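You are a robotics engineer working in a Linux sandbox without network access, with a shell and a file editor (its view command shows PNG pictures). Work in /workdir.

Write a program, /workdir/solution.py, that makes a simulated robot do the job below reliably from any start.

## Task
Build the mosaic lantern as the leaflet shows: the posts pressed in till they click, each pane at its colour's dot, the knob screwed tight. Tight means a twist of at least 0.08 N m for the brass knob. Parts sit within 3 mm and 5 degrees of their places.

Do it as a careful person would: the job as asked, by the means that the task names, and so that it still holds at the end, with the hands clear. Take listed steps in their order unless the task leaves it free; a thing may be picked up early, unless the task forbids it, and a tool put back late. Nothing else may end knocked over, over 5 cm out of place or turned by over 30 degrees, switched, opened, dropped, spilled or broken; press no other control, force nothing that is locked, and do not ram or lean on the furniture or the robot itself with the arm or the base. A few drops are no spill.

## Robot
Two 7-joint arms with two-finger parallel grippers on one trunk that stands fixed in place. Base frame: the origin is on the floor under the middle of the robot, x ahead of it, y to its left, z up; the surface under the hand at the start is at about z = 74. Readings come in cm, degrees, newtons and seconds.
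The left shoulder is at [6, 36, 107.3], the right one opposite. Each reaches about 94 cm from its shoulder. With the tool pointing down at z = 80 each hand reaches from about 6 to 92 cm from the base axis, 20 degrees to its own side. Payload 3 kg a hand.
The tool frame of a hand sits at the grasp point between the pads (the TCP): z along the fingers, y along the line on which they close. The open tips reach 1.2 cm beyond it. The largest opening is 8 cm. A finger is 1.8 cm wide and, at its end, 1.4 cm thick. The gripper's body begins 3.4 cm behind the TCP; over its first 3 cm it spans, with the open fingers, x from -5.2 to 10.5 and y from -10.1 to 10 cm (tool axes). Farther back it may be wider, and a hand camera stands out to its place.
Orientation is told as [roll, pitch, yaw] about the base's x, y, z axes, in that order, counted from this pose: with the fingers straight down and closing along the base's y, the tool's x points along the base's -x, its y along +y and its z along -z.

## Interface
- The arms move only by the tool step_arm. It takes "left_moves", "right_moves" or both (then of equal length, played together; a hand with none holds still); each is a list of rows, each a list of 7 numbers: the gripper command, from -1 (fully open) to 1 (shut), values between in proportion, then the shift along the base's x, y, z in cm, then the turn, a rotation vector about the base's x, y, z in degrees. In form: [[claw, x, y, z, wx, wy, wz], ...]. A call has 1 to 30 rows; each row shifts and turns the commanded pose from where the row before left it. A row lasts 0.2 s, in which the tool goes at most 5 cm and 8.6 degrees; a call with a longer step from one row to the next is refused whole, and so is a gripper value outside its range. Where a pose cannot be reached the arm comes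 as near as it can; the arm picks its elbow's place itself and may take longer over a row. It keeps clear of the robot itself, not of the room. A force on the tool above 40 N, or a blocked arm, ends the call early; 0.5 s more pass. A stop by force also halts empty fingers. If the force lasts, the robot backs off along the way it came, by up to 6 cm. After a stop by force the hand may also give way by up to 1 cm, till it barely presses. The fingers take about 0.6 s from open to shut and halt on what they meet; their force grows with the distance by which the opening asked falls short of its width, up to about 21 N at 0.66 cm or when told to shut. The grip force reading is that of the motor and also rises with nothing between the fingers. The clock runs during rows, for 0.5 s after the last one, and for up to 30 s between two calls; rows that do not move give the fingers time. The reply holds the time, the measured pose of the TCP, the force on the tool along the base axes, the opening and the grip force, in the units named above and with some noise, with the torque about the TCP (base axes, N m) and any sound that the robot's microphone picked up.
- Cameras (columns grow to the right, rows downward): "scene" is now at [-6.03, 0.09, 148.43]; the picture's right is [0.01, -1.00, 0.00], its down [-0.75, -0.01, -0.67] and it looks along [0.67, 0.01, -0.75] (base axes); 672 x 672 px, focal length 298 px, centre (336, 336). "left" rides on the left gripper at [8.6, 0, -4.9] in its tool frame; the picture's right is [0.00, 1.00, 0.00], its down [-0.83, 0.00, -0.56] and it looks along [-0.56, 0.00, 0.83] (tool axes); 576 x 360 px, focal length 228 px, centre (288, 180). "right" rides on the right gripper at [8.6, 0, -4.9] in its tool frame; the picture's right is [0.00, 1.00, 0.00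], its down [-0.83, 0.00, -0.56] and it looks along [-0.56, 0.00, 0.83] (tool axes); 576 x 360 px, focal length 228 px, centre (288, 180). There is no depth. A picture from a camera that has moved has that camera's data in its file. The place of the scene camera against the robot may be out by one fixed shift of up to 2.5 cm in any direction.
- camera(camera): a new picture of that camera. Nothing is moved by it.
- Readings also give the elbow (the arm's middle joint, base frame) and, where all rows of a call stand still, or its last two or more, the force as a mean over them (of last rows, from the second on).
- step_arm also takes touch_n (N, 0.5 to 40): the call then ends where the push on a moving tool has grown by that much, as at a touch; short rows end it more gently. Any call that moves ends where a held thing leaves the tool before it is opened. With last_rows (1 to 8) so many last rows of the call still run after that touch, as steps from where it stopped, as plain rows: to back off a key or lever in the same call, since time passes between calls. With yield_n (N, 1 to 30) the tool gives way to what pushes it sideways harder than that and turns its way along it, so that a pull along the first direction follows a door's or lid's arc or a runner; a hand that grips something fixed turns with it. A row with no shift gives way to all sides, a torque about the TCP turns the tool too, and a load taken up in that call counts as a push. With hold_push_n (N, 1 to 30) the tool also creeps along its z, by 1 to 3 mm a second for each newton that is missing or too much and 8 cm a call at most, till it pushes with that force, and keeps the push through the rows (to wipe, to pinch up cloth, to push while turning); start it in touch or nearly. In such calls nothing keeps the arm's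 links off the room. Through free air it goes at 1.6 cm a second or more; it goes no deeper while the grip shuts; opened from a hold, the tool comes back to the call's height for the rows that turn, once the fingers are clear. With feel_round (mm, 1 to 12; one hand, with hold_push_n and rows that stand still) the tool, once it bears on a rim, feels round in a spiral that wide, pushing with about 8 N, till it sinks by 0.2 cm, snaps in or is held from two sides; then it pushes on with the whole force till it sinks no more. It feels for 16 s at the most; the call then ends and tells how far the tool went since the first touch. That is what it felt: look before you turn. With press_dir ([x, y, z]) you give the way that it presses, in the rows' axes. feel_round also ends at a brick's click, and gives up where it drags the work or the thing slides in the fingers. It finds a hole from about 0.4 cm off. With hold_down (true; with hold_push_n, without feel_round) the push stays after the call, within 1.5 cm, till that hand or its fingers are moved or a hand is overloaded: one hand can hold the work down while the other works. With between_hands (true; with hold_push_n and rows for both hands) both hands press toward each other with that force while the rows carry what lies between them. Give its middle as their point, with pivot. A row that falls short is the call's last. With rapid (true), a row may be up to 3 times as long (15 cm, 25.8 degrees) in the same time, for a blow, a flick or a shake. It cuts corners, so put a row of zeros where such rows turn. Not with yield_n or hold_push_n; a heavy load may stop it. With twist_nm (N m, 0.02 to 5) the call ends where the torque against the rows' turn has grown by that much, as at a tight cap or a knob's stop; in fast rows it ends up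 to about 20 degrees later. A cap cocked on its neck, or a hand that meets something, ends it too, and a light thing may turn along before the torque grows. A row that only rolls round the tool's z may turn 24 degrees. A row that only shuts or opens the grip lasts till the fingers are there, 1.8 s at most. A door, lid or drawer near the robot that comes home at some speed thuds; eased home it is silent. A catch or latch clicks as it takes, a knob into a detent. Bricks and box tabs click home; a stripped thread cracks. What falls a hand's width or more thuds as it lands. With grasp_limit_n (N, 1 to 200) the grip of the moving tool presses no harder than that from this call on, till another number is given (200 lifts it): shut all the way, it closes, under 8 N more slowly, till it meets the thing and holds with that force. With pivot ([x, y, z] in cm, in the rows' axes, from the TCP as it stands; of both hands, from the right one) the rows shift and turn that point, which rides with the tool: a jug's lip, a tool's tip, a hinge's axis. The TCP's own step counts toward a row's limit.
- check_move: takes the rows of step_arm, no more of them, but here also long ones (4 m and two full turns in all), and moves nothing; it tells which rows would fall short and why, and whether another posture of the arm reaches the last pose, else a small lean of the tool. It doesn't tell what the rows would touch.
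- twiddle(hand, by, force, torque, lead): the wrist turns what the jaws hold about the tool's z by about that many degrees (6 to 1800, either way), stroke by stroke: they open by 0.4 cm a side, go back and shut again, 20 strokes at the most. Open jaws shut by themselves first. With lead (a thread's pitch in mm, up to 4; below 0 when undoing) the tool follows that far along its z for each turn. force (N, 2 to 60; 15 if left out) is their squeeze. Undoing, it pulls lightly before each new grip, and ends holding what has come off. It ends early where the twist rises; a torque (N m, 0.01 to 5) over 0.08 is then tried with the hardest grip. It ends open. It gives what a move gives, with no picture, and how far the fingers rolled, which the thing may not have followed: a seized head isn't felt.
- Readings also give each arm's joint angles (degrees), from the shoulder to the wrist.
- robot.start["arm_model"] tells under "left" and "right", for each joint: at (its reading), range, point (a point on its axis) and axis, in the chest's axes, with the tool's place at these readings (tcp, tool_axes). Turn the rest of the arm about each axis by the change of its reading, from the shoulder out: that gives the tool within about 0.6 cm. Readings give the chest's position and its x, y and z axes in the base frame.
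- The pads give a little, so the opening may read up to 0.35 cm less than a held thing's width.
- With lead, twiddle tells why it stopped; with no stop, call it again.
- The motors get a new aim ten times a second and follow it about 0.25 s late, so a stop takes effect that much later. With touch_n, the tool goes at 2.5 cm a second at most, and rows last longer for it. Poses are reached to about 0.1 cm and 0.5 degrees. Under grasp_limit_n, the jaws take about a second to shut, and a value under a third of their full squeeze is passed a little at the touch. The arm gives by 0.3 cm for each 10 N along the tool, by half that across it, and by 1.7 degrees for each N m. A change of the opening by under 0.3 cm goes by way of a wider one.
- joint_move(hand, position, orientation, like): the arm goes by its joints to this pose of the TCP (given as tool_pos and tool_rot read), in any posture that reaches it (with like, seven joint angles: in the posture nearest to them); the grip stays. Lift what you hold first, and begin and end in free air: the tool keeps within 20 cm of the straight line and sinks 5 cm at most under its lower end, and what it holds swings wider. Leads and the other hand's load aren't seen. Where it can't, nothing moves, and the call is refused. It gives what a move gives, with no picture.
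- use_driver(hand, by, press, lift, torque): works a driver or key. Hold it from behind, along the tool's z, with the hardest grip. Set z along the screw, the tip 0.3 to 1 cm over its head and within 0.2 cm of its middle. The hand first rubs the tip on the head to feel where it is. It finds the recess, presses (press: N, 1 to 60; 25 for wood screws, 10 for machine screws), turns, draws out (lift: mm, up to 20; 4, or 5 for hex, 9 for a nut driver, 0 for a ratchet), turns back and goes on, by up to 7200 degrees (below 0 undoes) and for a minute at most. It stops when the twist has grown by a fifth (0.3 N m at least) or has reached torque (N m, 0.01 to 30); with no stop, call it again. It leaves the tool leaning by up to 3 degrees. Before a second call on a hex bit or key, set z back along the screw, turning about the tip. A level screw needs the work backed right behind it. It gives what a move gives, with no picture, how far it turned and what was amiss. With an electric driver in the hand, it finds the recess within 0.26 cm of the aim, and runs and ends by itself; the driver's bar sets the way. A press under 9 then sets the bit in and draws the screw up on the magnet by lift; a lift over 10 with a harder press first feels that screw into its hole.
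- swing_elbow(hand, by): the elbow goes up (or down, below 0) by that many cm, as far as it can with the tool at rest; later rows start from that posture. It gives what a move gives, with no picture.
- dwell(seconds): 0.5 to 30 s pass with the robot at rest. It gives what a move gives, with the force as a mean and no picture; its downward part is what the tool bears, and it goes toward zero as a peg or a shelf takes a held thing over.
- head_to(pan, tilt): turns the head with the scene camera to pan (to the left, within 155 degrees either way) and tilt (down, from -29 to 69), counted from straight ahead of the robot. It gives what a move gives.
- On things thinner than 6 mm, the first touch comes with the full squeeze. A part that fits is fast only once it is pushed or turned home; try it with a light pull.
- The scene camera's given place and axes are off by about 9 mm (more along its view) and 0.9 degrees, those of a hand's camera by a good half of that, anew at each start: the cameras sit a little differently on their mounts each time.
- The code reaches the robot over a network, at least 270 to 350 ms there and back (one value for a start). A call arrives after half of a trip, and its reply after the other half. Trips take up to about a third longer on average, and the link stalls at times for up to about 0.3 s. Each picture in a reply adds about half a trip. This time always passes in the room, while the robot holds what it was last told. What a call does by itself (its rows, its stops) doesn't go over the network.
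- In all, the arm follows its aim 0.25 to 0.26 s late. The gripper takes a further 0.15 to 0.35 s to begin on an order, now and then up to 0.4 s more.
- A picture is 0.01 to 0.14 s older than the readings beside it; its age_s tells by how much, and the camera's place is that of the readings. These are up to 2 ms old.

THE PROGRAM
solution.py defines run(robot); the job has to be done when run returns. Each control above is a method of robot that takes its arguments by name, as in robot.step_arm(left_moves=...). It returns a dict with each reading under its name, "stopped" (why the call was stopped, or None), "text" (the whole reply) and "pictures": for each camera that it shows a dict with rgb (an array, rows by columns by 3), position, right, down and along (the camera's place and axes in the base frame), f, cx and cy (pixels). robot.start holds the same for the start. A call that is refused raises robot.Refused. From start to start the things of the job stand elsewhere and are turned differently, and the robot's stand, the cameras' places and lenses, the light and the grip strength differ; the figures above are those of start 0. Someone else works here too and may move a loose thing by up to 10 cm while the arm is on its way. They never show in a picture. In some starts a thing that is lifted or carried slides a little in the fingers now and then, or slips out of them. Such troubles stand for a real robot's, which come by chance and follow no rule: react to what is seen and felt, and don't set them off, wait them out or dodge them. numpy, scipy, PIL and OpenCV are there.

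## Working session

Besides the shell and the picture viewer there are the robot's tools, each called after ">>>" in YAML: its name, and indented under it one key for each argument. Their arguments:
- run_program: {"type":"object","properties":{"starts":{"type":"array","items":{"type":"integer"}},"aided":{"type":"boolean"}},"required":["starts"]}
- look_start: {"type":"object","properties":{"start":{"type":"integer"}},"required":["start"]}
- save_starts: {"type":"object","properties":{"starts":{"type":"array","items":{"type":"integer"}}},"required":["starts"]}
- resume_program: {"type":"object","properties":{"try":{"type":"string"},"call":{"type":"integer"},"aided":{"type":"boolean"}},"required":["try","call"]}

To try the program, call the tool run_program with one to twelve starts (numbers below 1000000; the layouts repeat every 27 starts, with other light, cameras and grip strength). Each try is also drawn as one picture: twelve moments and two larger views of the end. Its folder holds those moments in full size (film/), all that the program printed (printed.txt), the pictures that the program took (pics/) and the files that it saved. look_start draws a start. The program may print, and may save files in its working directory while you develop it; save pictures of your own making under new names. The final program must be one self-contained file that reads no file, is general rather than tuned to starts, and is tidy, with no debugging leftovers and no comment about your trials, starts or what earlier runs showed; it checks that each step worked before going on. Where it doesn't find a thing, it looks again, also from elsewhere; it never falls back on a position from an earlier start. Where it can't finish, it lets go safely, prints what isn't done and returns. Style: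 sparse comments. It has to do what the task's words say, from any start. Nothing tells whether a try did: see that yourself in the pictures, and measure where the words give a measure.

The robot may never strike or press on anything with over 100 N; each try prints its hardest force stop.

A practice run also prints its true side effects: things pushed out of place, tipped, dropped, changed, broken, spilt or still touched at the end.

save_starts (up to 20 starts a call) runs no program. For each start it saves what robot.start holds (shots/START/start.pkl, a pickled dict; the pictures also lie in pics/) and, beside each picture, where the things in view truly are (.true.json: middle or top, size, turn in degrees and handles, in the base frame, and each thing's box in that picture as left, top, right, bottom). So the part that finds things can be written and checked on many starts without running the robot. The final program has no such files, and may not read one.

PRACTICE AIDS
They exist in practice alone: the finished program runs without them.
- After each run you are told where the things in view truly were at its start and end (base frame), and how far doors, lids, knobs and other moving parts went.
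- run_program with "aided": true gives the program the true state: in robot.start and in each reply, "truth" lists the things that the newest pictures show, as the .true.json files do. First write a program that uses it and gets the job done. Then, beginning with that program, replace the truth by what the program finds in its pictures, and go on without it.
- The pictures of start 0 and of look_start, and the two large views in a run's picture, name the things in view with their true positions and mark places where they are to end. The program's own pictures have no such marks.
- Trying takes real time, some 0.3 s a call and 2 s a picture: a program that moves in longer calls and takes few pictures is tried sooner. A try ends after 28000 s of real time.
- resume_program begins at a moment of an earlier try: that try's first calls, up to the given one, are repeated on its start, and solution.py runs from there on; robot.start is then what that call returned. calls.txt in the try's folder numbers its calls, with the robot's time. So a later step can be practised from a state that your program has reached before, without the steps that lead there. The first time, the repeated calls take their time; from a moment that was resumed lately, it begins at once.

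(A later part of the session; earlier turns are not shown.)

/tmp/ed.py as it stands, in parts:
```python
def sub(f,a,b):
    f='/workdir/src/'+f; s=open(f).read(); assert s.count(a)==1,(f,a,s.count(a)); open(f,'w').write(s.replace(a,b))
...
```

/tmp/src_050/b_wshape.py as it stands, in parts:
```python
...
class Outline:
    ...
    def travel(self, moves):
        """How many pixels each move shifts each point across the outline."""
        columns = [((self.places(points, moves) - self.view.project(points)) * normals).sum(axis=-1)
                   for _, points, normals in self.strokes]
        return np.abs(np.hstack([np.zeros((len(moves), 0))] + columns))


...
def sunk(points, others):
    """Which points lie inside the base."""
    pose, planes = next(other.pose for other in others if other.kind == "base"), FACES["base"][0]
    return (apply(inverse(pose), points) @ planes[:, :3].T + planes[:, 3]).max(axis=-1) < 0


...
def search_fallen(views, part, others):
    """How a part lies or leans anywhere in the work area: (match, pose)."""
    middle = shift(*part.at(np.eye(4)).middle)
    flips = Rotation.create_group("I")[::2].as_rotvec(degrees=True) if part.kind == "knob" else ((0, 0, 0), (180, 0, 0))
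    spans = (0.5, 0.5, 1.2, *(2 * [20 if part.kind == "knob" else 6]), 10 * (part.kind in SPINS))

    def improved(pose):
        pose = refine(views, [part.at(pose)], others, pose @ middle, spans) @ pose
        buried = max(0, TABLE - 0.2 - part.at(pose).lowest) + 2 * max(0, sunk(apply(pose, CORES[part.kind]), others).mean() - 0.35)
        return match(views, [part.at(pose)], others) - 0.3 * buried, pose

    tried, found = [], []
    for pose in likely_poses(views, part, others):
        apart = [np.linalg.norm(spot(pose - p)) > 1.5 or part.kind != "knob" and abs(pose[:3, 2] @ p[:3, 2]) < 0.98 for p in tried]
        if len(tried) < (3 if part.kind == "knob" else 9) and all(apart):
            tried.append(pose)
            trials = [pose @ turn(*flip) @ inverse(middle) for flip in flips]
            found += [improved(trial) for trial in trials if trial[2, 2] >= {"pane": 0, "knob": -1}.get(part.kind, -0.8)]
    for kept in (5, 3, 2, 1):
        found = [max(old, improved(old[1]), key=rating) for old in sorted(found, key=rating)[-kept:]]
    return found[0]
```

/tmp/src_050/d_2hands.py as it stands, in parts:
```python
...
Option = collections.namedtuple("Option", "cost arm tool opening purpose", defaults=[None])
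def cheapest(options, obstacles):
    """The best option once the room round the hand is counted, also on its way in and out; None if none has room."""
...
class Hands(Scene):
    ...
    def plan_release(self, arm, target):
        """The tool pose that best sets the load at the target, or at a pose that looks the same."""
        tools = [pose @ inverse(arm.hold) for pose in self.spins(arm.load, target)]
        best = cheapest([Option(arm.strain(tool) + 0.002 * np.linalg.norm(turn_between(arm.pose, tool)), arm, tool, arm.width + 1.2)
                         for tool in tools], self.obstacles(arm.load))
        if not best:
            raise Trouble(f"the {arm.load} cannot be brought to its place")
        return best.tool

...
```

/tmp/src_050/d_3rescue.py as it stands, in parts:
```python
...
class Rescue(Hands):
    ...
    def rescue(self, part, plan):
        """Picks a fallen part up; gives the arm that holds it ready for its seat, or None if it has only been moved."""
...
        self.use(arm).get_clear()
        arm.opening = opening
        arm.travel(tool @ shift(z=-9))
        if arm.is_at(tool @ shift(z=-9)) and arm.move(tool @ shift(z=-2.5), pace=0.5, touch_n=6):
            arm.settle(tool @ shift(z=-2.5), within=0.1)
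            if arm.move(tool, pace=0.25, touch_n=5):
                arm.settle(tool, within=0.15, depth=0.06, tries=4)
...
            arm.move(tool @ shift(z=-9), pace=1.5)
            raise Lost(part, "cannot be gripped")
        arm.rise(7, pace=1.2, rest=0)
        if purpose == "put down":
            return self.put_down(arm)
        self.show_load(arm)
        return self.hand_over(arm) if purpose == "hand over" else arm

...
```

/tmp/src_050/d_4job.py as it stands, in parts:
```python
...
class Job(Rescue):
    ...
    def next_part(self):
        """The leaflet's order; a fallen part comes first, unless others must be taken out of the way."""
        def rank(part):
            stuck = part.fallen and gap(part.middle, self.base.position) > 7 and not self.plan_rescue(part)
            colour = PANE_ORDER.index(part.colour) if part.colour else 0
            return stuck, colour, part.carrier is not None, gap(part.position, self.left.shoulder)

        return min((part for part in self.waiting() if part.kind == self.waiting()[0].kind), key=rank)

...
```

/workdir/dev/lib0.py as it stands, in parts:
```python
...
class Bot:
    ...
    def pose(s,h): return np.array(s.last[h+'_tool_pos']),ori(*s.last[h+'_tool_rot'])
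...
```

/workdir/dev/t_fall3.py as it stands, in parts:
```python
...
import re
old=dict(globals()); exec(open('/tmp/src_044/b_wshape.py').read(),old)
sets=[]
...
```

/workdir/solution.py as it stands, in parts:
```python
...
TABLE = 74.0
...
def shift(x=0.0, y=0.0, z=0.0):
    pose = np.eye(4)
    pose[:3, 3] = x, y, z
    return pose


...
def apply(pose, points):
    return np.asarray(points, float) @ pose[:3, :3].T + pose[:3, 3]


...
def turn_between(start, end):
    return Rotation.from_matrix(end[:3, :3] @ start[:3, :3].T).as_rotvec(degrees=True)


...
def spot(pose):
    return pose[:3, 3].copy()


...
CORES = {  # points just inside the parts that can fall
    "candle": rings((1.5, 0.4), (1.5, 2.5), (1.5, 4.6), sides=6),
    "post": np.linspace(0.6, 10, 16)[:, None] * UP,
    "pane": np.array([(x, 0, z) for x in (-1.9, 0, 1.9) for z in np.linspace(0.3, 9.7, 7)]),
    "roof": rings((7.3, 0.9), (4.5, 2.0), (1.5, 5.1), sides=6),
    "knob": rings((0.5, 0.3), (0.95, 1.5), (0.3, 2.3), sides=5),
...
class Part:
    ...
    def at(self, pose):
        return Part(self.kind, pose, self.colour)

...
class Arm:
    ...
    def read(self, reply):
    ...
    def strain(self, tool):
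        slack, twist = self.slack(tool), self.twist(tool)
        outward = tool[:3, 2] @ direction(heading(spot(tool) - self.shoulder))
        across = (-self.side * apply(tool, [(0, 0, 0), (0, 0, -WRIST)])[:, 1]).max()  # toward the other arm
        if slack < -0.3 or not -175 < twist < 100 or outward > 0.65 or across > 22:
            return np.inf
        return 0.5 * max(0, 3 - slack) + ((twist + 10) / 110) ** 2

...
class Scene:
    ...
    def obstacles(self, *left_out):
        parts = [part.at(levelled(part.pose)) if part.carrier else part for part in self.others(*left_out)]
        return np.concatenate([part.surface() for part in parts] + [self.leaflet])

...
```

```bash
cd /workdir; python3 - <<'E'
exec(open('dev/ed.py').read())
sub('d_3rescue.py','        arm.travel(tool @ shift(z=-9))\n','        arm.travel(tool @ shift(z=-9), rest=5)\n')
sub('b_wshape.py','''        buried = max(0, TABLE - 0.2 - part.at(pose).lowest) + 2 * max(0, sunk(apply(pose, CORES[part.kind]), others).mean() - 0.35)
''','''        in_base = sunk(apply(pose, CORES[part.kind]), others).mean()
        buried = max(0, TABLE - 0.2 - part.at(pose).lowest) + 2 * max(0, in_base - 0.35)
''')
sub('b_wshape.py','''        apart = [np.linalg.norm(spot(pose - p)) > 1.5 or part.kind != "knob" and abs(pose[:3, 2] @ p[:3, 2]) < 0.98 for p in tried]
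''','''        apart = [np.linalg.norm(spot(pose - other)) > 1.5 or part.kind != "knob" and abs(pose[:3, 2] @ other[:3, 2]) < 0.98
                 for other in tried]
''')
sub('d_2hands.py','''        best = cheapest([Option(arm.strain(tool) + 0.002 * np.linalg.norm(turn_between(arm.pose, tool)), arm, tool, arm.width + 1.2)
                         for tool in tools], self.obstacles(arm.load))
''','''        costs = [arm.strain(tool) + 0.002 * np.linalg.norm(turn_between(arm.pose, tool)) for tool in tools]
        options = [Option(cost, arm, tool, arm.width + 1.2) for cost, tool in zip(costs, tools)]
        best = cheapest(options, self.obstacles(arm.load))
''')
sub('d_4job.py','''"""The leaflet's order; a fallen part comes first, unless others must be taken out of the way."""''','''"""The leaflet's order; a fallen part comes first, unless others must be taken out of its way."""''')
E
./build.sh final; awk 'length>130 {print FILENAME": "FNR" "length}' solution.py; python3 -m pyflakes solution.py 2>&1 | head; grep -n "open(\|pickle\|truth\|dbg\|_now\|time\.\|import " solution.py; diff /tmp/src_044/d_4job.py src/d_4job.py; sed -n '/def drag_ways/,/def hand_over/p' src/d_3rescue.py
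```

```text
1850 solution.py
python3.13: No module named pyflakes
2:import collections
3:import contextlib
4:import copy
5:import itertools
7:import cv2
8:import numpy as np
9:from scipy.optimize import least_squares
10:from scipy.spatial import ConvexHull, cKDTree
11:from scipy.spatial.transform import Rotation
17,19c17,19
<         """Where the base must stand for both arms to reach all of it, and whether the knob is in the way."""
<         start, knob = self.base.position, self.knob.position
<         fixed = [part.surface() for part in (self.holder, self.rack, self.roof)]
---
>         """Where both arms reach all of the base, well away from fallen parts, and whether the knob is in the way."""
>         start, knob, fallen = self.base.position, self.knob.position, [part for part in self.parts if part.fallen]
>         fixed = [part.surface() for part in (self.holder, self.rack, self.roof, *fallen)]
25a26
>             cost += sum(0.7 * max(0, 25 - gap(site, part.middle)) for part in fallen)
35,37c36,39
<     def draw_base_near(self):
<         """Slides the base, by the candle or a post in it, to where both arms reach all of it."""
<         handle = min(filter(self.fitted, self.posts), key=lambda post: post.position[0], default=self.candle)
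---
>     def slide_base(self):
>         """Slides the base to its site, by a pane, a post or the candle in it."""
>         handles = [part for part in self.panes + self.posts if self.fitted(part)]
>         handle = min(handles, key=lambda part: (part.kind != "pane", part.position[0]), default=self.candle)
53a56,64
>     def make_room(self, part):
>         """Slides a fallen part that cannot be gripped into the open, or else the lantern away from it."""
>         if plan := self.plan_drag(part):
>             self.drag(part, *plan)
>         elif 8 < gap(part.middle, self.base.position) < 22 and part not in (self.candle, self.knob):
>             self.slide_base()
>         else:
>             raise Trouble(f"no hand can get at the fallen {part}")
> 
164c175
<         """The leaflet's order; a fallen part comes first, unless others must be taken out of the way."""
---
>         """The leaflet's order; a fallen part comes first, unless others must be taken out of its way."""
166c177
<             stuck = part.fallen and not self.plan_rescue(part)
---
>             stuck = part.fallen and gap(part.middle, self.base.position) > 7 and not self.plan_rescue(part)
184c195
<             self.draw_base_near()
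---
>             self.slide_base()
188c199,204
<         arm = self.rescue(part) if part.fallen else self.take(part, self.target(part), [self.left] if part.origin else self.arms)
---
>         if not part.fallen:
>             arm = self.take(part, self.target(part), [self.left] if part.origin else self.arms)
>         elif plan := self.plan_rescue(part):
>             arm = self.rescue(part, plan)
>         else:
>             return self.make_room(part)
    def drag_ways(self, part):
        """Shifts, best first, that slide a lying part to where it can be gripped, without running it into anything."""
        pose, flat = part.pose, part.at(squared(part)[1])
        flat.pose = shift(z=TABLE - flat.lowest) @ flat.pose
        cost, core, ranked = self.place_costs(part, 0.5), apply(pose, CORES[part.kind]), []
        obstacles = self.obstacles(part)
        standing = cKDTree(obstacles[obstacles[:, 2] > part.lowest + 0.4, :2])
        for yaw, length in itertools.product(range(0, 360, 10 if part.kind == "pane" else 180), range(3, 24, 2)):
            way = length * direction(heading(pose[:3, 2]) + yaw)
            rubbing = [(0.6 - standing.query((core + step * unit(way))[:, :2])[0]).clip(0).sum() for step in range(length + 1)]
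            ranked.append((cost(shift(*way) @ flat.pose) + 0.15 * length + 4 * np.diff(rubbing).clip(0).sum(), way))
        checked = []
        for rank, way in sorted(ranked, key=rating)[:12]:
            part.pose = shift(*way) @ flat.pose
            if rank < np.inf:
                checked.append((rank + 15 * (not self.plan_rescue(part)), way))
        part.pose = pose
        return [way for _, way in sorted(checked, key=rating)]

    def plan_drag(self, part):
        surface, obstacles, options = part.surface(), self.obstacles(part), []
        asides = (0, -1.2, 1.2) if part.kind == "pane" and abs(part.pose[2, 1]) > 0.5 else (0,)
        for aside, along in itertools.product(asides, (0.5, 0.3, 0.7, 0.15, 0.85, 0.05, 0.95)):
            point = apply(part.pose, (aside, 0, along * part.height))
            point[2] = surface[np.linalg.norm(surface[:, :2] - point[:2], axis=1) < 1.2, 2].max()
            for arm, yaw, tilt in itertools.product(self.arms, ANY_SPIN, (0, 15, 30, -20)):
                tool = tool_at(point, yaw, tilt) @ shift(z=-1.2 - 0.015 * abs(tilt))
                options.append(Option(arm.strain(tool) + abs(aside) + 4 * abs(along - 0.5) + 0.05 * abs(tilt), arm, tool, 0))
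        for way in self.drag_ways(part) if lean(part.pose) > 55 else ():
            reachable = [option for option in options if option.arm.strain(shift(*way) @ option.tool) < np.inf]
            plan = cheapest(reachable, np.concatenate([obstacles - share * way for share in np.linspace(0, 1, 6)]))
            if plan:
                return plan.arm, plan.tool, way
        return None

    def drag(self, part, arm, tool, way):
        """The shut fingertips press on a lying part and slide it along."""
        self.use(arm).get_clear()
        arm.opening = 0.0
        arm.travel(shift(z=6) @ tool)
        if arm.move(shift(z=0.4) @ tool, pace=0.4, touch_n=5):
            arm.play([[0] * 6] * 8, hold_push_n=4, press_dir=[0, 0, -1])
            arm.move(shift(*way) @ arm.pose, pace=0.6, hold_push_n=4, press_dir=[0, 0, -1])
            part.pose = shift(*way) @ part.pose
        arm.rise(3, pace=1, rest=0)

    def rescue(self, part, plan):
        """Picks a fallen part up; gives the arm that holds it ready for its seat, or None if it has only been moved."""
        _, arm, tool, opening, (purpose, pose, width) = plan
        self.use(arm).get_clear()
        arm.opening = opening
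        arm.travel(tool @ shift(z=-9), rest=5)
        if arm.is_at(tool @ shift(z=-9)) and arm.move(tool @ shift(z=-2.5), pace=0.5, touch_n=6):
            arm.settle(tool @ shift(z=-2.5), within=0.1)
            if arm.move(tool, pace=0.25, touch_n=5):
                arm.settle(tool, within=0.15, depth=0.06, tries=4)
        if not (arm.is_at(tool) and arm.grip(part, pose, width) and self.draw_out(arm)):
            arm.move(tool @ shift(z=-9), pace=1.5)
            raise Lost(part, "cannot be gripped")
        arm.rise(7, pace=1.2, rest=0)
        if purpose == "put down":
            return self.put_down(arm)
        self.show_load(arm)
        return self.hand_over(arm) if purpose == "hand over" else arm

    def hand_over(self, giver):
```

>>> run_program:
  starts: [84,85,86,87,88,89,90,91,92,93,94,95]
  aided: false

```text
start 84: the program ran to its end; ended at 1048 s after 443 calls; force stops 0; side effects: none; picture: runs/051_start84/film.png
truly, at the start (base frame, cm): lantern base middle [76.0, -3.2, 74.9], turned -83.0 degrees; pillar candle middle [56.3, -11.3, 77.3], turned 122.0 degrees; lantern roof middle [78.9, -22.8, 77.2], turned -123.0 degrees; yellow mosaic pane middle [82.9, 28.4, 79.4], turned 0.0 degrees; green mosaic pane middle [82.9, 32.0, 79.4], turned 0.0 degrees; purple mosaic pane middle [82.9, 24.8, 79.4], turned 0.0 degrees; yellow mosaic pane middle [82.9, 17.6, 79.4], turned 0.0 degrees; green mosaic pane middle [82.9, 14.0, 79.4], turned 0.0 degrees; purple mosaic pane middle [82.9, 21.2, 79.4], turned 0.0 degrees; brass knob middle [59.4, -22.6, 75.3], turned 88.0 degrees; brass post middle [65.0, 30.5, 79.8], turned -64.0 degrees; brass post middle [67.2, 26.0, 79.8], turned -64.0 degrees; brass post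 middle [69.3, 21.5, 79.8], turned -64.0 degrees; brass post middle [69.5, 32.6, 79.8], turned -64.0 degrees; brass post middle [71.7, 28.1, 79.8], turned -64.0 degrees; brass post middle [73.8, 23.6, 79.8], turned -64.0 degrees
truly, at the end (base frame, cm): lantern base middle [66.9, 0.7, 74.9], turned -85.0 degrees; pillar candle middle [66.8, 0.7, 77.9], turned 129.0 degrees; lantern roof middle [66.9, 0.7, 87.4], turned -86.0 degrees; yellow mosaic pane middle [69.8, -3.6, 79.6], turned 35.0 degrees; green mosaic pane middle [72.1, 1.1, 79.6], turned -85.0 degrees; purple mosaic pane middle [64.7, -4.0, 79.6], turned -25.0 degrees; yellow mosaic pane middle [63.8, 4.9, 79.6], turned 35.0 degrees; green mosaic pane middle [61.7, 0.2, 79.6], turned -85.0 degrees; purple mosaic pane middle [69.0, 5.4, 79.6], turned -25.0 degrees; brass knob middle [66.9, 0.7, 91.2], turned 92.0 degrees; brass post middle [72.3, -1.8, 79.9], turned -70.0 degrees; brass post middle [67.4, -5.3, 79.9], turned -70.0 degrees; brass post middle [62.0, -2.8, 79.9], turned -100.0 degrees; brass post middle [71.8, 4.1, 79.9], turned -85.0 degrees; brass post middle [66.3, 6.6, 79.9], turned -70.0 degrees; brass post middle [61.4, 3.2, 79.9], turned -70.0 degrees
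Trouble: the purple pane slipped out of the fingers
The lantern is built.

start 85: the program ran to its end; ended at 877 s after 347 calls; force stops 0; side effects: none; picture: runs/051_start85/film.png
truly, at the start (base frame, cm): lantern base middle [76.9, 2.0, 74.9], turned -75.0 degrees; pillar candle middle [63.0, -9.1, 77.3], turned 34.0 degrees; lantern roof middle [73.2, -26.1, 77.2], turned -145.0 degrees; yellow mosaic pane middle [82.9, 28.4, 79.4], turned 0.0 degrees; green mosaic pane middle [82.9, 32.0, 79.4], turned 0.0 degrees; purple mosaic pane middle [82.9, 24.8, 79.4], turned 0.0 degrees; yellow mosaic pane middle [82.9, 17.6, 79.4], turned 0.0 degrees; green mosaic pane middle [82.9, 14.0, 79.4], turned 0.0 degrees; purple mosaic pane middle [82.9, 21.2, 79.4], turned 0.0 degrees; brass knob middle [67.8, -14.0, 75.3], turned -126.0 degrees; brass post middle [64.8, 30.5, 79.8], turned -92.0 degrees; brass post middle [64.6, 25.5, 79.8], turned -92.0 degrees; brass post middle [64.4, 20.5, 79.8], turned -92.0 degrees; brass post middle [69.8, 30.3, 79.8], turned -92.0 degrees; brass post middle [69.6, 25.3, 79.8], turned -92.0 degrees; brass post middle [69.4, 20.3, 79.8], turned -92.0 degrees
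truly, at the end (base frame, cm): lantern base middle [68.3, 3.4, 74.9], turned -74.0 degrees; pillar candle middle [68.3, 3.4, 77.9], turned 34.0 degrees; lantern roof middle [68.3, 3.4, 87.4], turned -132.0 degrees; yellow mosaic pane middle [72.1, -0.2, 79.6], turned 46.0 degrees; green mosaic pane middle [73.2, 4.9, 79.6], turned -74.0 degrees; purple mosaic pane middle [67.1, -1.7, 79.6], turned -14.0 degrees; yellow mosaic pane middle [64.5, 6.9, 79.6], turned 46.0 degrees; green mosaic pane middle [63.3, 2.0, 79.6], turned -74.0 degrees; purple mosaic pane middle [69.5, 8.5, 79.6], turned -14.0 degrees; brass knob middle [68.3, 3.4, 91.2], turned -122.0 degrees; brass post middle [74.1, 2.0, 79.9], turned -89.0 degrees; brass post middle [70.0, -2.4, 79.9], turned -73.0 degrees; brass post middle [72.4, 7.7, 79.9], turned -104.0 degrees; brass post middle [64.1, -0.9, 79.9], turned -89.0 degrees; brass post middle [66.6, 9.2, 79.9], turned -88.0 degrees; brass post middle [62.5, 4.8, 79.9], turned -89.0 degrees
The lantern is built.

start 86: the program ran to its end; ended at 892 s after 378 calls; force stops 0; side effects: none; picture: runs/051_start86/film.png
truly, at the start (base frame, cm): lantern base middle [76.4, 1.6, 74.9], turned -90.0 degrees; pillar candle middle [58.0, 3.7, 77.3], turned -54.0 degrees; lantern roof middle [75.1, -23.3, 77.2], turned -92.0 degrees; yellow mosaic pane middle [82.9, 28.4, 79.4], turned 0.0 degrees; green mosaic pane middle [82.9, 32.0, 79.4], turned 0.0 degrees; purple mosaic pane middle [82.9, 24.8, 79.4], turned 0.0 degrees; yellow mosaic pane middle [82.9, 17.6, 79.4], turned 0.0 degrees; green mosaic pane middle [82.9, 14.0, 79.4], turned 0.0 degrees; purple mosaic pane middle [82.9, 21.2, 79.4], turned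 0.0 degrees; brass knob middle [67.5, -10.9, 75.3], turned 94.0 degrees; brass post middle [63.0, 25.5, 79.8], turned -97.0 degrees; brass post middle [62.4, 20.6, 79.8], turned -97.0 degrees; brass post middle [61.8, 15.6, 79.8], turned -97.0 degrees; brass post middle [67.9, 24.9, 79.8], turned -97.0 degrees; brass post middle [67.3, 20.0, 79.8], turned -97.0 degrees; brass post middle [66.7, 15.0, 79.8], turned -97.0 degrees
truly, at the end (base frame, cm): lantern base middle [66.0, 3.5, 74.9], turned -88.0 degrees; pillar candle middle [65.9, 3.5, 77.9], turned -54.0 degrees; lantern roof middle [66.0, 3.5, 87.4], turned -88.0 degrees; yellow mosaic pane middle [68.7, -1.0, 79.6], turned 32.0 degrees; green mosaic pane middle [71.2, 3.6, 79.6], turned -88.0 degrees; purple mosaic pane middle [63.5, -1.1, 79.6], turned -28.0 degrees; yellow mosaic pane middle [63.2, 7.9, 79.6], turned 31.0 degrees; green mosaic pane middle [60.8, 3.4, 79.6], turned -88.0 degrees; purple mosaic pane middle [68.4, 8.1, 79.6], turned -28.0 degrees; brass knob middle [66.0, 3.5, 91.2], turned 81.0 degrees; brass post middle [71.3, 0.7, 79.9], turned -88.0 degrees; brass post middle [71.1, 6.7, 79.9], turned -88.0 degrees; brass post middle [66.2, -2.5, 79.9], turned -104.0 degrees; brass post middle [65.8, 9.5, 79.9], turned -89.0 degrees; brass post middle [60.9, 0.4, 79.9], turned -88.0 degrees; brass post middle [60.7, 6.4, 79.9], turned -73.0 degrees
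The lantern is built.

start 87: the program ran to its end; ended at 986 s after 413 calls; force stops 0; side effects: none; picture: runs/051_start87/film.png
truly, at the start (base frame, cm): lantern base middle [77.1, -10.1, 74.9], turned -97.0 degrees; pillar candle middle [58.0, -16.5, 77.3], turned 155.0 degrees; lantern roof middle [79.4, -25.4, 77.2], turned -90.0 degrees; yellow mosaic pane middle [82.9, 21.3, 79.4], turned 0.0 degrees; green mosaic pane middle [82.9, 24.9, 79.4], turned 0.0 degrees; purple mosaic pane middle [82.9, 17.7, 79.4], turned 0.0 degrees; yellow mosaic pane middle [82.9, 10.5, 79.4], turned 0.0 degrees; green mosaic pane middle [82.9, 6.9, 79.4], turned 0.0 degrees; purple mosaic pane middle [82.9, 14.1, 79.4], turned 0.0 degrees; brass knob middle [56.9, -31.9, 75.3], turned 56.0 degrees; brass post middle [62.9, 12.2, 79.8], turned -95.0 degrees; brass post middle [62.5, 7.2, 79.8], turned -95.0 degrees; brass post middle [62.0, 2.2, 79.8], turned -95.0 degrees; brass post middle [67.9, 11.7, 79.8], turned -95.0 degrees; brass post middle [67.5, 6.7, 79.8], turned -95.0 degrees; brass post middle [67.0, 1.8, 79.8], turned -95.0 degrees
truly, at the end (base frame, cm): lantern base middle [61.3, -8.6, 74.9], turned -96.0 degrees; pillar candle middle [61.3, -8.6, 77.9], turned 163.0 degrees; lantern roof middle [61.3, -8.6, 87.4], turned -96.0 degrees; yellow mosaic pane middle [63.5, -13.3, 79.6], turned 24.0 degrees; green mosaic pane middle [66.5, -9.1, 79.6], turned -96.0 degrees; purple mosaic pane middle [58.3, -12.8, 79.6], turned -36.0 degrees; yellow mosaic pane middle [59.3, -4.0, 79.6], turned 24.0 degrees; green mosaic pane middle [56.2, -8.0, 79.6], turned -96.0 degrees; purple mosaic pane middle [64.4, -4.4, 79.6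], turned -36.0 degrees; brass knob middle [61.3, -8.6, 91.2], turned 67.0 degrees; brass post middle [66.2, -12.1, 79.9], turned -96.0 degrees; brass post middle [60.7, -14.6, 79.9], turned -95.0 degrees; brass post middle [66.8, -6.1, 79.9], turned -141.0 degrees; brass post middle [55.9, -11.1, 79.9], turned -96.0 degrees; brass post middle [62.0, -2.6, 79.9], turned -96.0 degrees; brass post middle [56.5, -5.1, 79.9], turned -111.0 degrees
The lantern is built.

start 88: the program ran to its end; ended at 895 s after 363 calls; force stops 0; side effects: none; picture: runs/051_start88/film.png
truly, at the start (base frame, cm): lantern base middle [76.4, -5.4, 74.9], turned -90.0 degrees; pillar candle middle [59.2, -14.6, 77.3], turned 130.0 degrees; lantern roof middle [79.9, -27.4, 77.2], turned -87.0 degrees; yellow mosaic pane middle [82.9, 21.3, 79.4], turned 0.0 degrees; green mosaic pane middle [82.9, 24.9, 79.4], turned 0.0 degrees; purple mosaic pane middle [82.9, 17.7, 79.4], turned 0.0 degrees; yellow mosaic pane middle [82.9, 10.5, 79.4], turned 0.0 degrees; green mosaic pane middle [82.9, 6.9, 79.4], turned 0.0 degrees; purple mosaic pane middle [82.9, 14.1, 79.4], turned 0.0 degrees; brass knob middle [57.3, -31.9, 75.3], turned -56.0 degrees; brass post middle [63.5, 19.1, 79.8], turned -85.0 degrees; brass post middle [63.9, 14.1, 79.8], turned -85.0 degrees; brass post middle [64.3, 9.1, 79.8], turned -85.0 degrees; brass post middle [68.5, 19.5, 79.8], turned -85.0 degrees; brass post middle [68.9, 14.5, 79.8], turned -85.0 degrees; brass post middle [69.3, 9.5, 79.8], turned -85.0 degrees
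truly, at the end (base frame, cm): lantern base middle [64.3, -3.1, 74.9], turned -85.0 degrees; pillar candle middle [64.2, -3.2, 77.9], turned 129.0 degrees; lantern roof middle [64.3, -3.2, 87.4], turned -85.0 degrees; yellow mosaic pane middle [67.3, -7.4, 79.6], turned 35.0 degrees; green mosaic pane middle [69.5, -2.6, 79.6], turned -85.0 degrees; purple mosaic pane middle [62.0, -7.8, 79.6], turned -25.0 degrees; yellow mosaic pane middle [61.2, 1.1, 79.6], turned 35.0 degrees; green mosaic pane middle [59.1, -3.5, 79.6], turned -85.0 degrees; purple mosaic pane middle [66.4, 1.6, 79.6], turned -26.0 degrees; brass knob middle [64.3, -3.2, 91.2], turned -35.0 degrees; brass post middle [69.7, -5.7, 79.9], turned -84.0 degrees; brass post middle [64.8, -9.1, 79.9], turned -97.0 degrees; brass post middle [69.2, 0.3, 79.9], turned -116.0 degrees; brass post middle [59.3, -6.6, 79.9], turned -86.0 degrees; brass post middle [63.8, 2.8, 79.9], turned -100.0 degrees; brass post middle [58.8, -0.6, 79.9], turned -39.0 degrees
The lantern is built.

start 89: the program ran to its end; ended at 869 s after 359 calls; force stops 0; side effects: none; picture: runs/051_start89/film.png
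truly, at the start (base frame, cm): lantern base middle [72.9, -8.6, 74.9], turned -93.0 degrees; pillar candle middle [59.5, -27.5, 77.3], turned -118.0 degrees; lantern roof middle [79.4, -25.4, 77.2], turned -90.0 degrees; yellow mosaic pane middle [82.9, 21.3, 79.4], turned 0.0 degrees; green mosaic pane middle [82.9, 24.9, 79.4], turned 0.0 degrees; purple mosaic pane middle [82.9, 17.7, 79.4], turned 0.0 degrees; yellow mosaic pane middle [82.9, 10.5, 79.4], turned 0.0 degrees; green mosaic pane middle [82.9, 6.9, 79.4], turned 0.0 degrees; purple mosaic pane middle [82.9, 14.1, 79.4], turned 0.0 degrees; brass knob middle [60.4, -19.1, 75.3], turned 109.0 degrees; brass post middle [64.5, 23.4, 79.8], turned -87.0 degrees; brass post middle [64.7, 18.4, 79.8], turned -87.0 degrees; brass post middle [64.9, 13.4, 79.8], turned -87.0 degrees; brass post middle [69.5, 23.7, 79.8], turned -87.0 degrees; brass post middle [69.7, 18.7, 79.8], turned -87.0 degrees; brass post middle [69.9, 13.7, 79.8], turned -87.0 degrees
truly, at the end (base frame, cm): lantern base middle [64.5, -3.3, 74.9], turned -94.0 degrees; pillar candle middle [64.5, -3.2, 77.9], turned -106.0 degrees; lantern roof middle [64.5, -3.3, 87.4], turned -92.0 degrees; yellow mosaic pane middle [66.7, -8.0, 79.6], turned 26.0 degrees; green mosaic pane middle [69.7, -3.7, 79.6], turned -94.0 degrees; purple mosaic pane middle [67.5, 1.0, 79.6], turned -34.0 degrees; yellow mosaic pane middle [62.3, 1.4, 79.6], turned 26.0 degrees; green mosaic pane middle [59.3, -2.8, 79.6], turned -94.0 degrees; purple mosaic pane middle [61.6, -7.6, 79.6], turned -34.0 degrees; brass knob middle [64.5, -3.3, 91.2], turned 112.0 degrees; brass post middle [69.5, -6.6, 79.9], turned -94.0 degrees; brass post middle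 [69.9, -0.7, 79.9], turned -94.0 degrees; brass post middle [64.0, -9.2, 79.9], turned -110.0 degrees; brass post middle [65.0, 2.7, 79.9], turned -79.0 degrees; brass post middle [59.1, -5.9, 79.9], turned -95.0 degrees; brass post middle [59.6, 0.1, 79.9], turned -94.0 degrees
The lantern is built.

start 90: the program ran to its end; ended at 1121 s after 459 calls; force stops 0; side effects: none; picture: runs/051_start90/film.png
truly, at the start (base frame, cm): lantern base middle [75.7, -5.1, 74.9], turned -93.0 degrees; pillar candle middle [65.1, -14.5, 77.3], turned 38.0 degrees; lantern roof middle [73.1, -29.9, 77.2], turned -97.0 degrees; yellow mosaic pane middle [82.9, 21.3, 79.4], turned 0.0 degrees; green mosaic pane middle [82.9, 24.9, 79.4], turned 0.0 degrees; purple mosaic pane middle [82.9, 17.7, 79.4], turned 0.0 degrees; yellow mosaic pane middle [82.9, 10.5, 79.4], turned 0.0 degrees; green mosaic pane middle [82.9, 6.9, 79.4], turned 0.0 degrees; purple mosaic pane middle [82.9, 14.1, 79.4], turned 0.0 degrees; brass knob middle [60.9, -11.0, 75.3], turned 155.0 degrees; brass post middle [63.7, 18.5, 79.8], turned -85.0 degrees; brass post middle [64.1, 13.5, 79.8], turned -85.0 degrees; brass post middle [64.5, 8.6, 79.8], turned -85.0 degrees; brass post middle [68.7, 18.9, 79.8], turned -85.0 degrees; brass post middle [69.1, 13.9, 79.8], turned -85.0 degrees; brass post middle [69.5, 9.0, 79.8], turned -85.0 degrees
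truly, at the end (base frame, cm): lantern base middle [63.8, -3.8, 74.9], turned -95.0 degrees; pillar candle middle [63.7, -3.8, 77.9], turned 51.0 degrees; lantern roof middle [63.8, -3.8, 87.4], turned -95.0 degrees; yellow mosaic pane middle [65.9, -8.5, 79.6], turned 25.0 degrees; green mosaic pane middle [68.9, -4.3, 79.6], turned -95.0 degrees; purple mosaic pane middle [66.7, 0.5, 79.6], turned -35.0 degrees; yellow mosaic pane middle [61.5, 0.9, 79.6], turned 26.0 degrees; green mosaic pane middle [58.5, -3.4, 79.6], turned -95.0 degrees; purple mosaic pane middle [60.6, -8.1, 79.6], turned -35.0 degrees; brass knob middle [63.8, -3.8, 91.2], turned 149.0 degrees; brass post middle [68.7, -7.3, 79.9], turned -80.0 degrees; brass post middle [69.2, -1.3, 79.9], turned -95.0 degrees; brass post middle [63.2, -9.8, 79.9], turned -111.0 degrees; brass post middle [64.3, 2.2, 79.9], turned -110.0 degrees; brass post middle [58.3, -6.3, 79.9], turned -110.0 degrees; brass post middle [58.9, -0.3, 79.9], turned 112.0 degrees
Trouble: the post slipped out of the fingers
The lantern is built.

start 91: the program ran to its end; ended at 927 s after 382 calls; force stops 0; side effects: none; picture: runs/051_start91/film.png
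truly, at the start (base frame, cm): lantern base middle [76.0, 4.0, 74.9], turned -90.0 degrees; pillar candle middle [58.4, -6.4, 77.3], turned 135.0 degrees; lantern roof middle [79.4, -11.3, 77.2], turned -90.0 degrees; yellow mosaic pane middle [82.9, 35.4, 79.4], turned 0.0 degrees; green mosaic pane middle [82.9, 39.0, 79.4], turned 0.0 degrees; purple mosaic pane middle [82.9, 31.8, 79.4], turned 0.0 degrees; yellow mosaic pane middle [82.9, 24.6, 79.4], turned 0.0 degrees; green mosaic pane middle [82.9, 21.0, 79.4], turned 0.0 degrees; purple mosaic pane middle [82.9, 28.2, 79.4], turned 0.0 degrees; brass knob middle [57.6, -17.4, 75.3], turned 54.0 degrees; brass post middle [64.8, 36.7, 79.8], turned -97.0 degrees; brass post middle [64.1, 31.8, 79.8], turned -97.0 degrees; brass post middle [63.5, 26.8, 79.8], turned -97.0 degrees; brass post middle [69.7, 36.1, 79.8], turned -97.0 degrees; brass post middle [69.1, 31.1, 79.8], turned -97.0 degrees; brass post middle [68.5, 26.2, 79.8], turned -97.0 degrees
truly, at the end (base frame, cm): lantern base middle [68.3, 3.9, 74.9], turned -92.0 degrees; pillar candle middle [68.2, 3.9, 77.9], turned 121.0 degrees; lantern roof middle [68.3, 3.9, 87.4], turned -92.0 degrees; yellow mosaic pane middle [70.7, -0.7, 79.6], turned 28.0 degrees; green mosaic pane middle [73.4, 3.6, 79.6], turned -92.0 degrees; purple mosaic pane middle [71.0, 8.3, 79.6], turned -31.0 degrees; yellow mosaic pane middle [65.9, 8.5, 79.6], turned 28.0 degrees; green mosaic pane middle [63.1, 4.0, 79.6], turned -92.0 degrees; purple mosaic pane middle [65.5, -0.6, 79.6], turned -32.0 degrees; brass knob middle [68.3, 3.9, 91.2], turned 46.0 degrees; brass post middle [68.1, -2.1, 79.9], turned -123.0 degrees; brass post middle [73.6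, 6.7, 79.9], turned -122.0 degrees; brass post middle [73.4, 0.7, 79.9], turned -122.0 degrees; brass post middle [63.2, 7.1, 79.9], turned -122.0 degrees; brass post middle [63.0, 1.1, 79.9], turned -107.0 degrees; brass post middle [68.5, 9.9, 79.9], turned -91.0 degrees
The lantern is built.

start 92: the program ran to its end; ended at 918 s after 375 calls; force stops 0; side effects: none; picture: runs/051_start92/film.png
truly, at the start (base frame, cm): lantern base middle [74.7, -5.9, 74.9], turned -97.0 degrees; pillar candle middle [58.2, 2.5, 77.3], turned 58.0 degrees; lantern roof middle [76.6, -28.2, 77.2], turned -70.0 degrees; yellow mosaic pane middle [82.9, 21.3, 79.4], turned 0.0 degrees; green mosaic pane middle [82.9, 24.9, 79.4], turned 0.0 degrees; purple mosaic pane middle [82.9, 17.7, 79.4], turned 0.0 degrees; yellow mosaic pane middle [82.9, 10.5, 79.4], turned 0.0 degrees; green mosaic pane middle [82.9, 6.9, 79.4], turned 0.0 degrees; purple mosaic pane middle [82.9, 14.1, 79.4], turned 0.0 degrees; brass knob middle [60.0, -17.1, 75.3], turned 172.0 degrees; brass post middle [65.6, 21.2, 79.8], turned -98.0 degrees; brass post middle [64.9, 16.2, 79.8], turned -98.0 degrees; brass post middle [64.3, 11.3, 79.8], turned -98.0 degrees; brass post middle [70.6, 20.5, 79.8], turned -98.0 degrees; brass post middle [69.9, 15.6, 79.8], turned -98.0 degrees; brass post middle [69.2, 10.6, 79.8], turned -98.0 degrees
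truly, at the end (base frame, cm): lantern base middle [65.4, -1.8, 74.9], turned -99.0 degrees; pillar candle middle [65.4, -1.8, 77.9], turned 43.0 degrees; lantern roof middle [65.4, -1.9, 87.4], turned -37.0 degrees; yellow mosaic pane middle [67.4, -6.7, 79.6], turned 22.0 degrees; green mosaic pane middle [70.5, -2.6, 79.6], turned -99.0 degrees; purple mosaic pane middle [68.7, 2.3, 79.6], turned -38.0 degrees; yellow mosaic pane middle [63.5, 3.0, 79.6], turned 21.0 degrees; green mosaic pane middle [60.3, -1.0, 79.6], turned -99.0 degrees; purple mosaic pane middle [62.2, -5.9, 79.6], turned -39.0 degrees; brass knob middle [65.4, -1.9, 91.2], turned 180.0 degrees; brass post middle [70.1, -5.6, 79.9], turned -99.0 degrees; brass post middle [71.0, 0.4, 79.9], turned -97.0 degrees; brass post middle [64.5, -7.8, 79.9], turned -115.0 degrees; brass post middle [66.3, 4.1, 79.9], turned -99.0 degrees; brass post middle [59.9, -4.0, 79.9], turned -99.0 degrees; brass post middle [60.7, 1.9, 79.9], turned -83.0 degrees
The lantern is built.

start 93: the program ran to its end; ended at 919 s after 372 calls; force stops 0; side effects: none; picture: runs/051_start93/film.png
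truly, at the start (base frame, cm): lantern base middle [75.2, -6.9, 74.9], turned -98.0 degrees; pillar candle middle [55.3, 5.9, 77.3], turned 168.0 degrees; lantern roof middle [75.8, -27.8, 77.2], turned -64.0 degrees; yellow mosaic pane middle [82.9, 21.3, 79.4], turned 0.0 degrees; green mosaic pane middle [82.9, 24.9, 79.4], turned 0.0 degrees; purple mosaic pane middle [82.9, 17.7, 79.4], turned 0.0 degrees; yellow mosaic pane middle [82.9, 10.5, 79.4], turned 0.0 degrees; green mosaic pane middle [82.9, 6.9, 79.4], turned 0.0 degrees; purple mosaic pane middle [82.9, 14.1, 79.4], turned 0.0 degrees; brass knob middle [59.3, -20.3, 75.3], turned -115.0 degrees; brass post middle [63.8, 19.4, 79.8], turned -94.0 degrees; brass post middle [63.4, 14.4, 79.8], turned -94.0 degrees; brass post middle [63.1, 9.5, 79.8], turned -94.0 degrees; brass post middle [68.8, 19.1, 79.8], turned -94.0 degrees; brass post middle [68.4, 14.1, 79.8], turned -94.0 degrees; brass post middle [68.0, 9.1, 79.8], turned -94.0 degrees
truly, at the end (base frame, cm): lantern base middle [64.4, -3.0, 74.9], turned -99.0 degrees; pillar candle middle [64.3, -3.0, 77.9], turned 160.0 degrees; lantern roof middle [64.4, -3.0, 87.4], turned -38.0 degrees; yellow mosaic pane middle [66.2, -7.8, 79.6], turned 21.0 degrees; green mosaic pane middle [69.6, -3.8, 79.6], turned -99.0 degrees; purple mosaic pane middle [67.8, 1.0, 79.6], turned -40.0 degrees; yellow mosaic pane middle [62.6, 1.9, 79.6], turned 21.0 degrees; green mosaic pane middle [59.3, -2.1, 79.6], turned -99.0 degrees; purple mosaic pane middle [61.1, -7.0, 79.6], turned -39.0 degrees; brass knob middle [64.4, -3.0, 91.2], turned -178.0 degrees; brass post middle [69.1, -6.8, 79.9], turned -99.0 degrees; brass post middle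 [70.0, -0.9, 79.9], turned -114.0 degrees; brass post middle [63.5, -8.9, 79.9], turned -115.0 degrees; brass post middle [65.4, 2.9, 79.9], turned -100.0 degrees; brass post middle [58.8, -5.1, 79.9], turned -99.0 degrees; brass post middle [59.8, 0.8, 79.9], turned -69.0 degrees
The lantern is built.

start 94: the program ran to its end; ended at 875 s after 358 calls; force stops 0; side effects: none; picture: runs/051_start94/film.png
truly, at the start (base frame, cm): lantern base middle [76.7, -0.8, 74.9], turned -92.0 degrees; pillar candle middle [60.9, -6.6, 77.3], turned 11.0 degrees; lantern roof middle [79.4, -18.4, 77.2], turned -90.0 degrees; yellow mosaic pane middle [82.9, 28.4, 79.4], turned 0.0 degrees; green mosaic pane middle [82.9, 32.0, 79.4], turned 0.0 degrees; purple mosaic pane middle [82.9, 24.8, 79.4], turned 0.0 degrees; yellow mosaic pane middle [82.9, 17.6, 79.4], turned 0.0 degrees; green mosaic pane middle [82.9, 14.0, 79.4], turned 0.0 degrees; purple mosaic pane middle [82.9, 21.2, 79.4], turned 0.0 degrees; brass knob middle [57.4, -22.3, 75.3], turned -7.0 degrees; brass post middle [62.6, 27.1, 79.8], turned -89.0 degrees; brass post middle [62.6, 22.1, 79.8], turned -89.0 degrees; brass post middle [62.7, 17.1, 79.8], turned -89.0 degrees; brass post middle [67.6, 27.2, 79.8], turned -89.0 degrees; brass post middle [67.6, 22.2, 79.8], turned -89.0 degrees; brass post middle [67.7, 17.2, 79.8], turned -89.0 degrees
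truly, at the end (base frame, cm): lantern base middle [68.1, 3.2, 74.9], turned -90.0 degrees; pillar candle middle [68.1, 3.2, 77.9], turned -5.0 degrees; lantern roof middle [68.1, 3.2, 87.4], turned -90.0 degrees; yellow mosaic pane middle [70.7, -1.3, 79.6], turned 30.0 degrees; green mosaic pane middle [73.3, 3.3, 79.6], turned -90.0 degrees; purple mosaic pane middle [70.6, 7.7, 79.6], turned -30.0 degrees; yellow mosaic pane middle [65.4, 7.7, 79.6], turned 30.0 degrees; green mosaic pane middle [62.9, 3.2, 79.6], turned -90.0 degrees; purple mosaic pane middle [65.5, -1.3, 79.6], turned -30.0 degrees; brass knob middle [68.1, 3.2, 91.2], turned -7.0 degrees; brass post middle [73.3, 0.2, 79.9], turned -89.0 degrees; brass post middle [73.3, 6.2, 79.9], turned -89.0 degrees; brass post middle [68.2, -2.8, 79.9], turned -105.0 degrees; brass post middle [68.1, 9.2, 79.9], turned -90.0 degrees; brass post middle [62.9, 0.2, 79.9], turned -90.0 degrees; brass post middle [62.9, 6.2, 79.9], turned -89.0 degrees
The lantern is built.

start 95: the program ran to its end; ended at 991 s after 419 calls; force stops 0; side effects: none; picture: runs/051_start95/film.png
truly, at the start (base frame, cm): lantern base middle [76.7, 3.7, 74.9], turned -78.0 degrees; pillar candle middle [59.5, 11.8, 77.3], turned -44.0 degrees; lantern roof middle [79.4, -11.3, 77.2], turned -90.0 degrees; yellow mosaic pane middle [82.9, 35.4, 79.4], turned 0.0 degrees; green mosaic pane middle [82.9, 39.0, 79.4], turned 0.0 degrees; purple mosaic pane middle [82.9, 31.8, 79.4], turned 0.0 degrees; yellow mosaic pane middle [82.9, 24.6, 79.4], turned 0.0 degrees; green mosaic pane middle [82.9, 21.0, 79.4], turned 0.0 degrees; purple mosaic pane middle [82.9, 28.2, 79.4], turned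 0.0 degrees; brass knob middle [56.0, -12.9, 75.3], turned -170.0 degrees; brass post middle [63.0, 35.9, 79.8], turned -90.0 degrees; brass post middle [63.0, 30.9, 79.8], turned -90.0 degrees; brass post middle [63.0, 25.9, 79.8], turned -90.0 degrees; brass post middle [68.0, 35.9, 79.8], turned -90.0 degrees; brass post middle [68.0, 30.9, 79.8], turned -90.0 degrees; brass post middle [68.0, 25.9, 79.8], turned -90.0 degrees
truly, at the end (base frame, cm): lantern base middle [68.3, 4.0, 74.9], turned -80.0 degrees; pillar candle middle [68.3, 4.0, 77.9], turned -46.0 degrees; lantern roof middle [68.3, 4.0, 87.4], turned -81.0 degrees; yellow mosaic pane middle [71.7, 0.1, 79.6], turned 41.0 degrees; purple mosaic pane middle [66.6, -0.9, 79.6], turned -20.0 degrees; yellow mosaic pane middle [64.9, 7.9, 79.6], turned 41.0 degrees; green mosaic pane middle [63.2, 3.1, 79.6], turned -80.0 degrees; brass knob middle [68.3, 4.0, 91.2], turned -172.0 degrees; brass post middle [74.0, 2.0, 79.9], turned -79.0 degrees; brass post middle [69.4, -1.9, 79.9], turned -110.0 degrees; brass post middle [63.8, 0.1, 79.9], turned -95.0 degrees; brass post middle [67.2, 9.9, 79.9], turned -80.0 degrees; brass post middle [62.7, 6.0, 79.9], turned -94.0 degrees; lamp lens middle [59.9, -53.3, 74.9], turned -90.0 degrees; lithium cell middle [68.9, -40.3, 75.9], turned 90.0 degrees; lithium cell middle [68.9, -44.5, 75.9], turned -90.0 degrees
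The lantern is built.
```

```bash
cd /workdir; cmp solution.py runs/051_start95/solution.py && echo "same file as tested"; rm -rf /tmp/src_051; cp -r src /tmp/src_051; python3 - <<'E'
import glob
from PIL import Image, ImageDraw
fs=sorted((f for f in glob.glob('runs/051_start95/pics/*.png') if 'scene' not in f), key=lambda f:int(f.split('/')[-1].split('_')[0]))[-9:]
im=Image.new('RGB',(576*3,360*3))
for k,f in enumerate(fs):
    a=Image.open(f).convert('RGB'); ImageDraw.Draw(a).text((5,5),f.split('/')[-1],fill=(255,255,0)); im.paste(a,((k%3)*576,(k//3)*360))
im.save('/tmp/end95.png')
E
cat runs/051_start*/printed.txt | sort | uniq -c
```

```text
same file as tested
     12 The lantern is built.
      1 Trouble: the post slipped out of the fingers
      1 Trouble: the purple pane slipped out of the fingers
```

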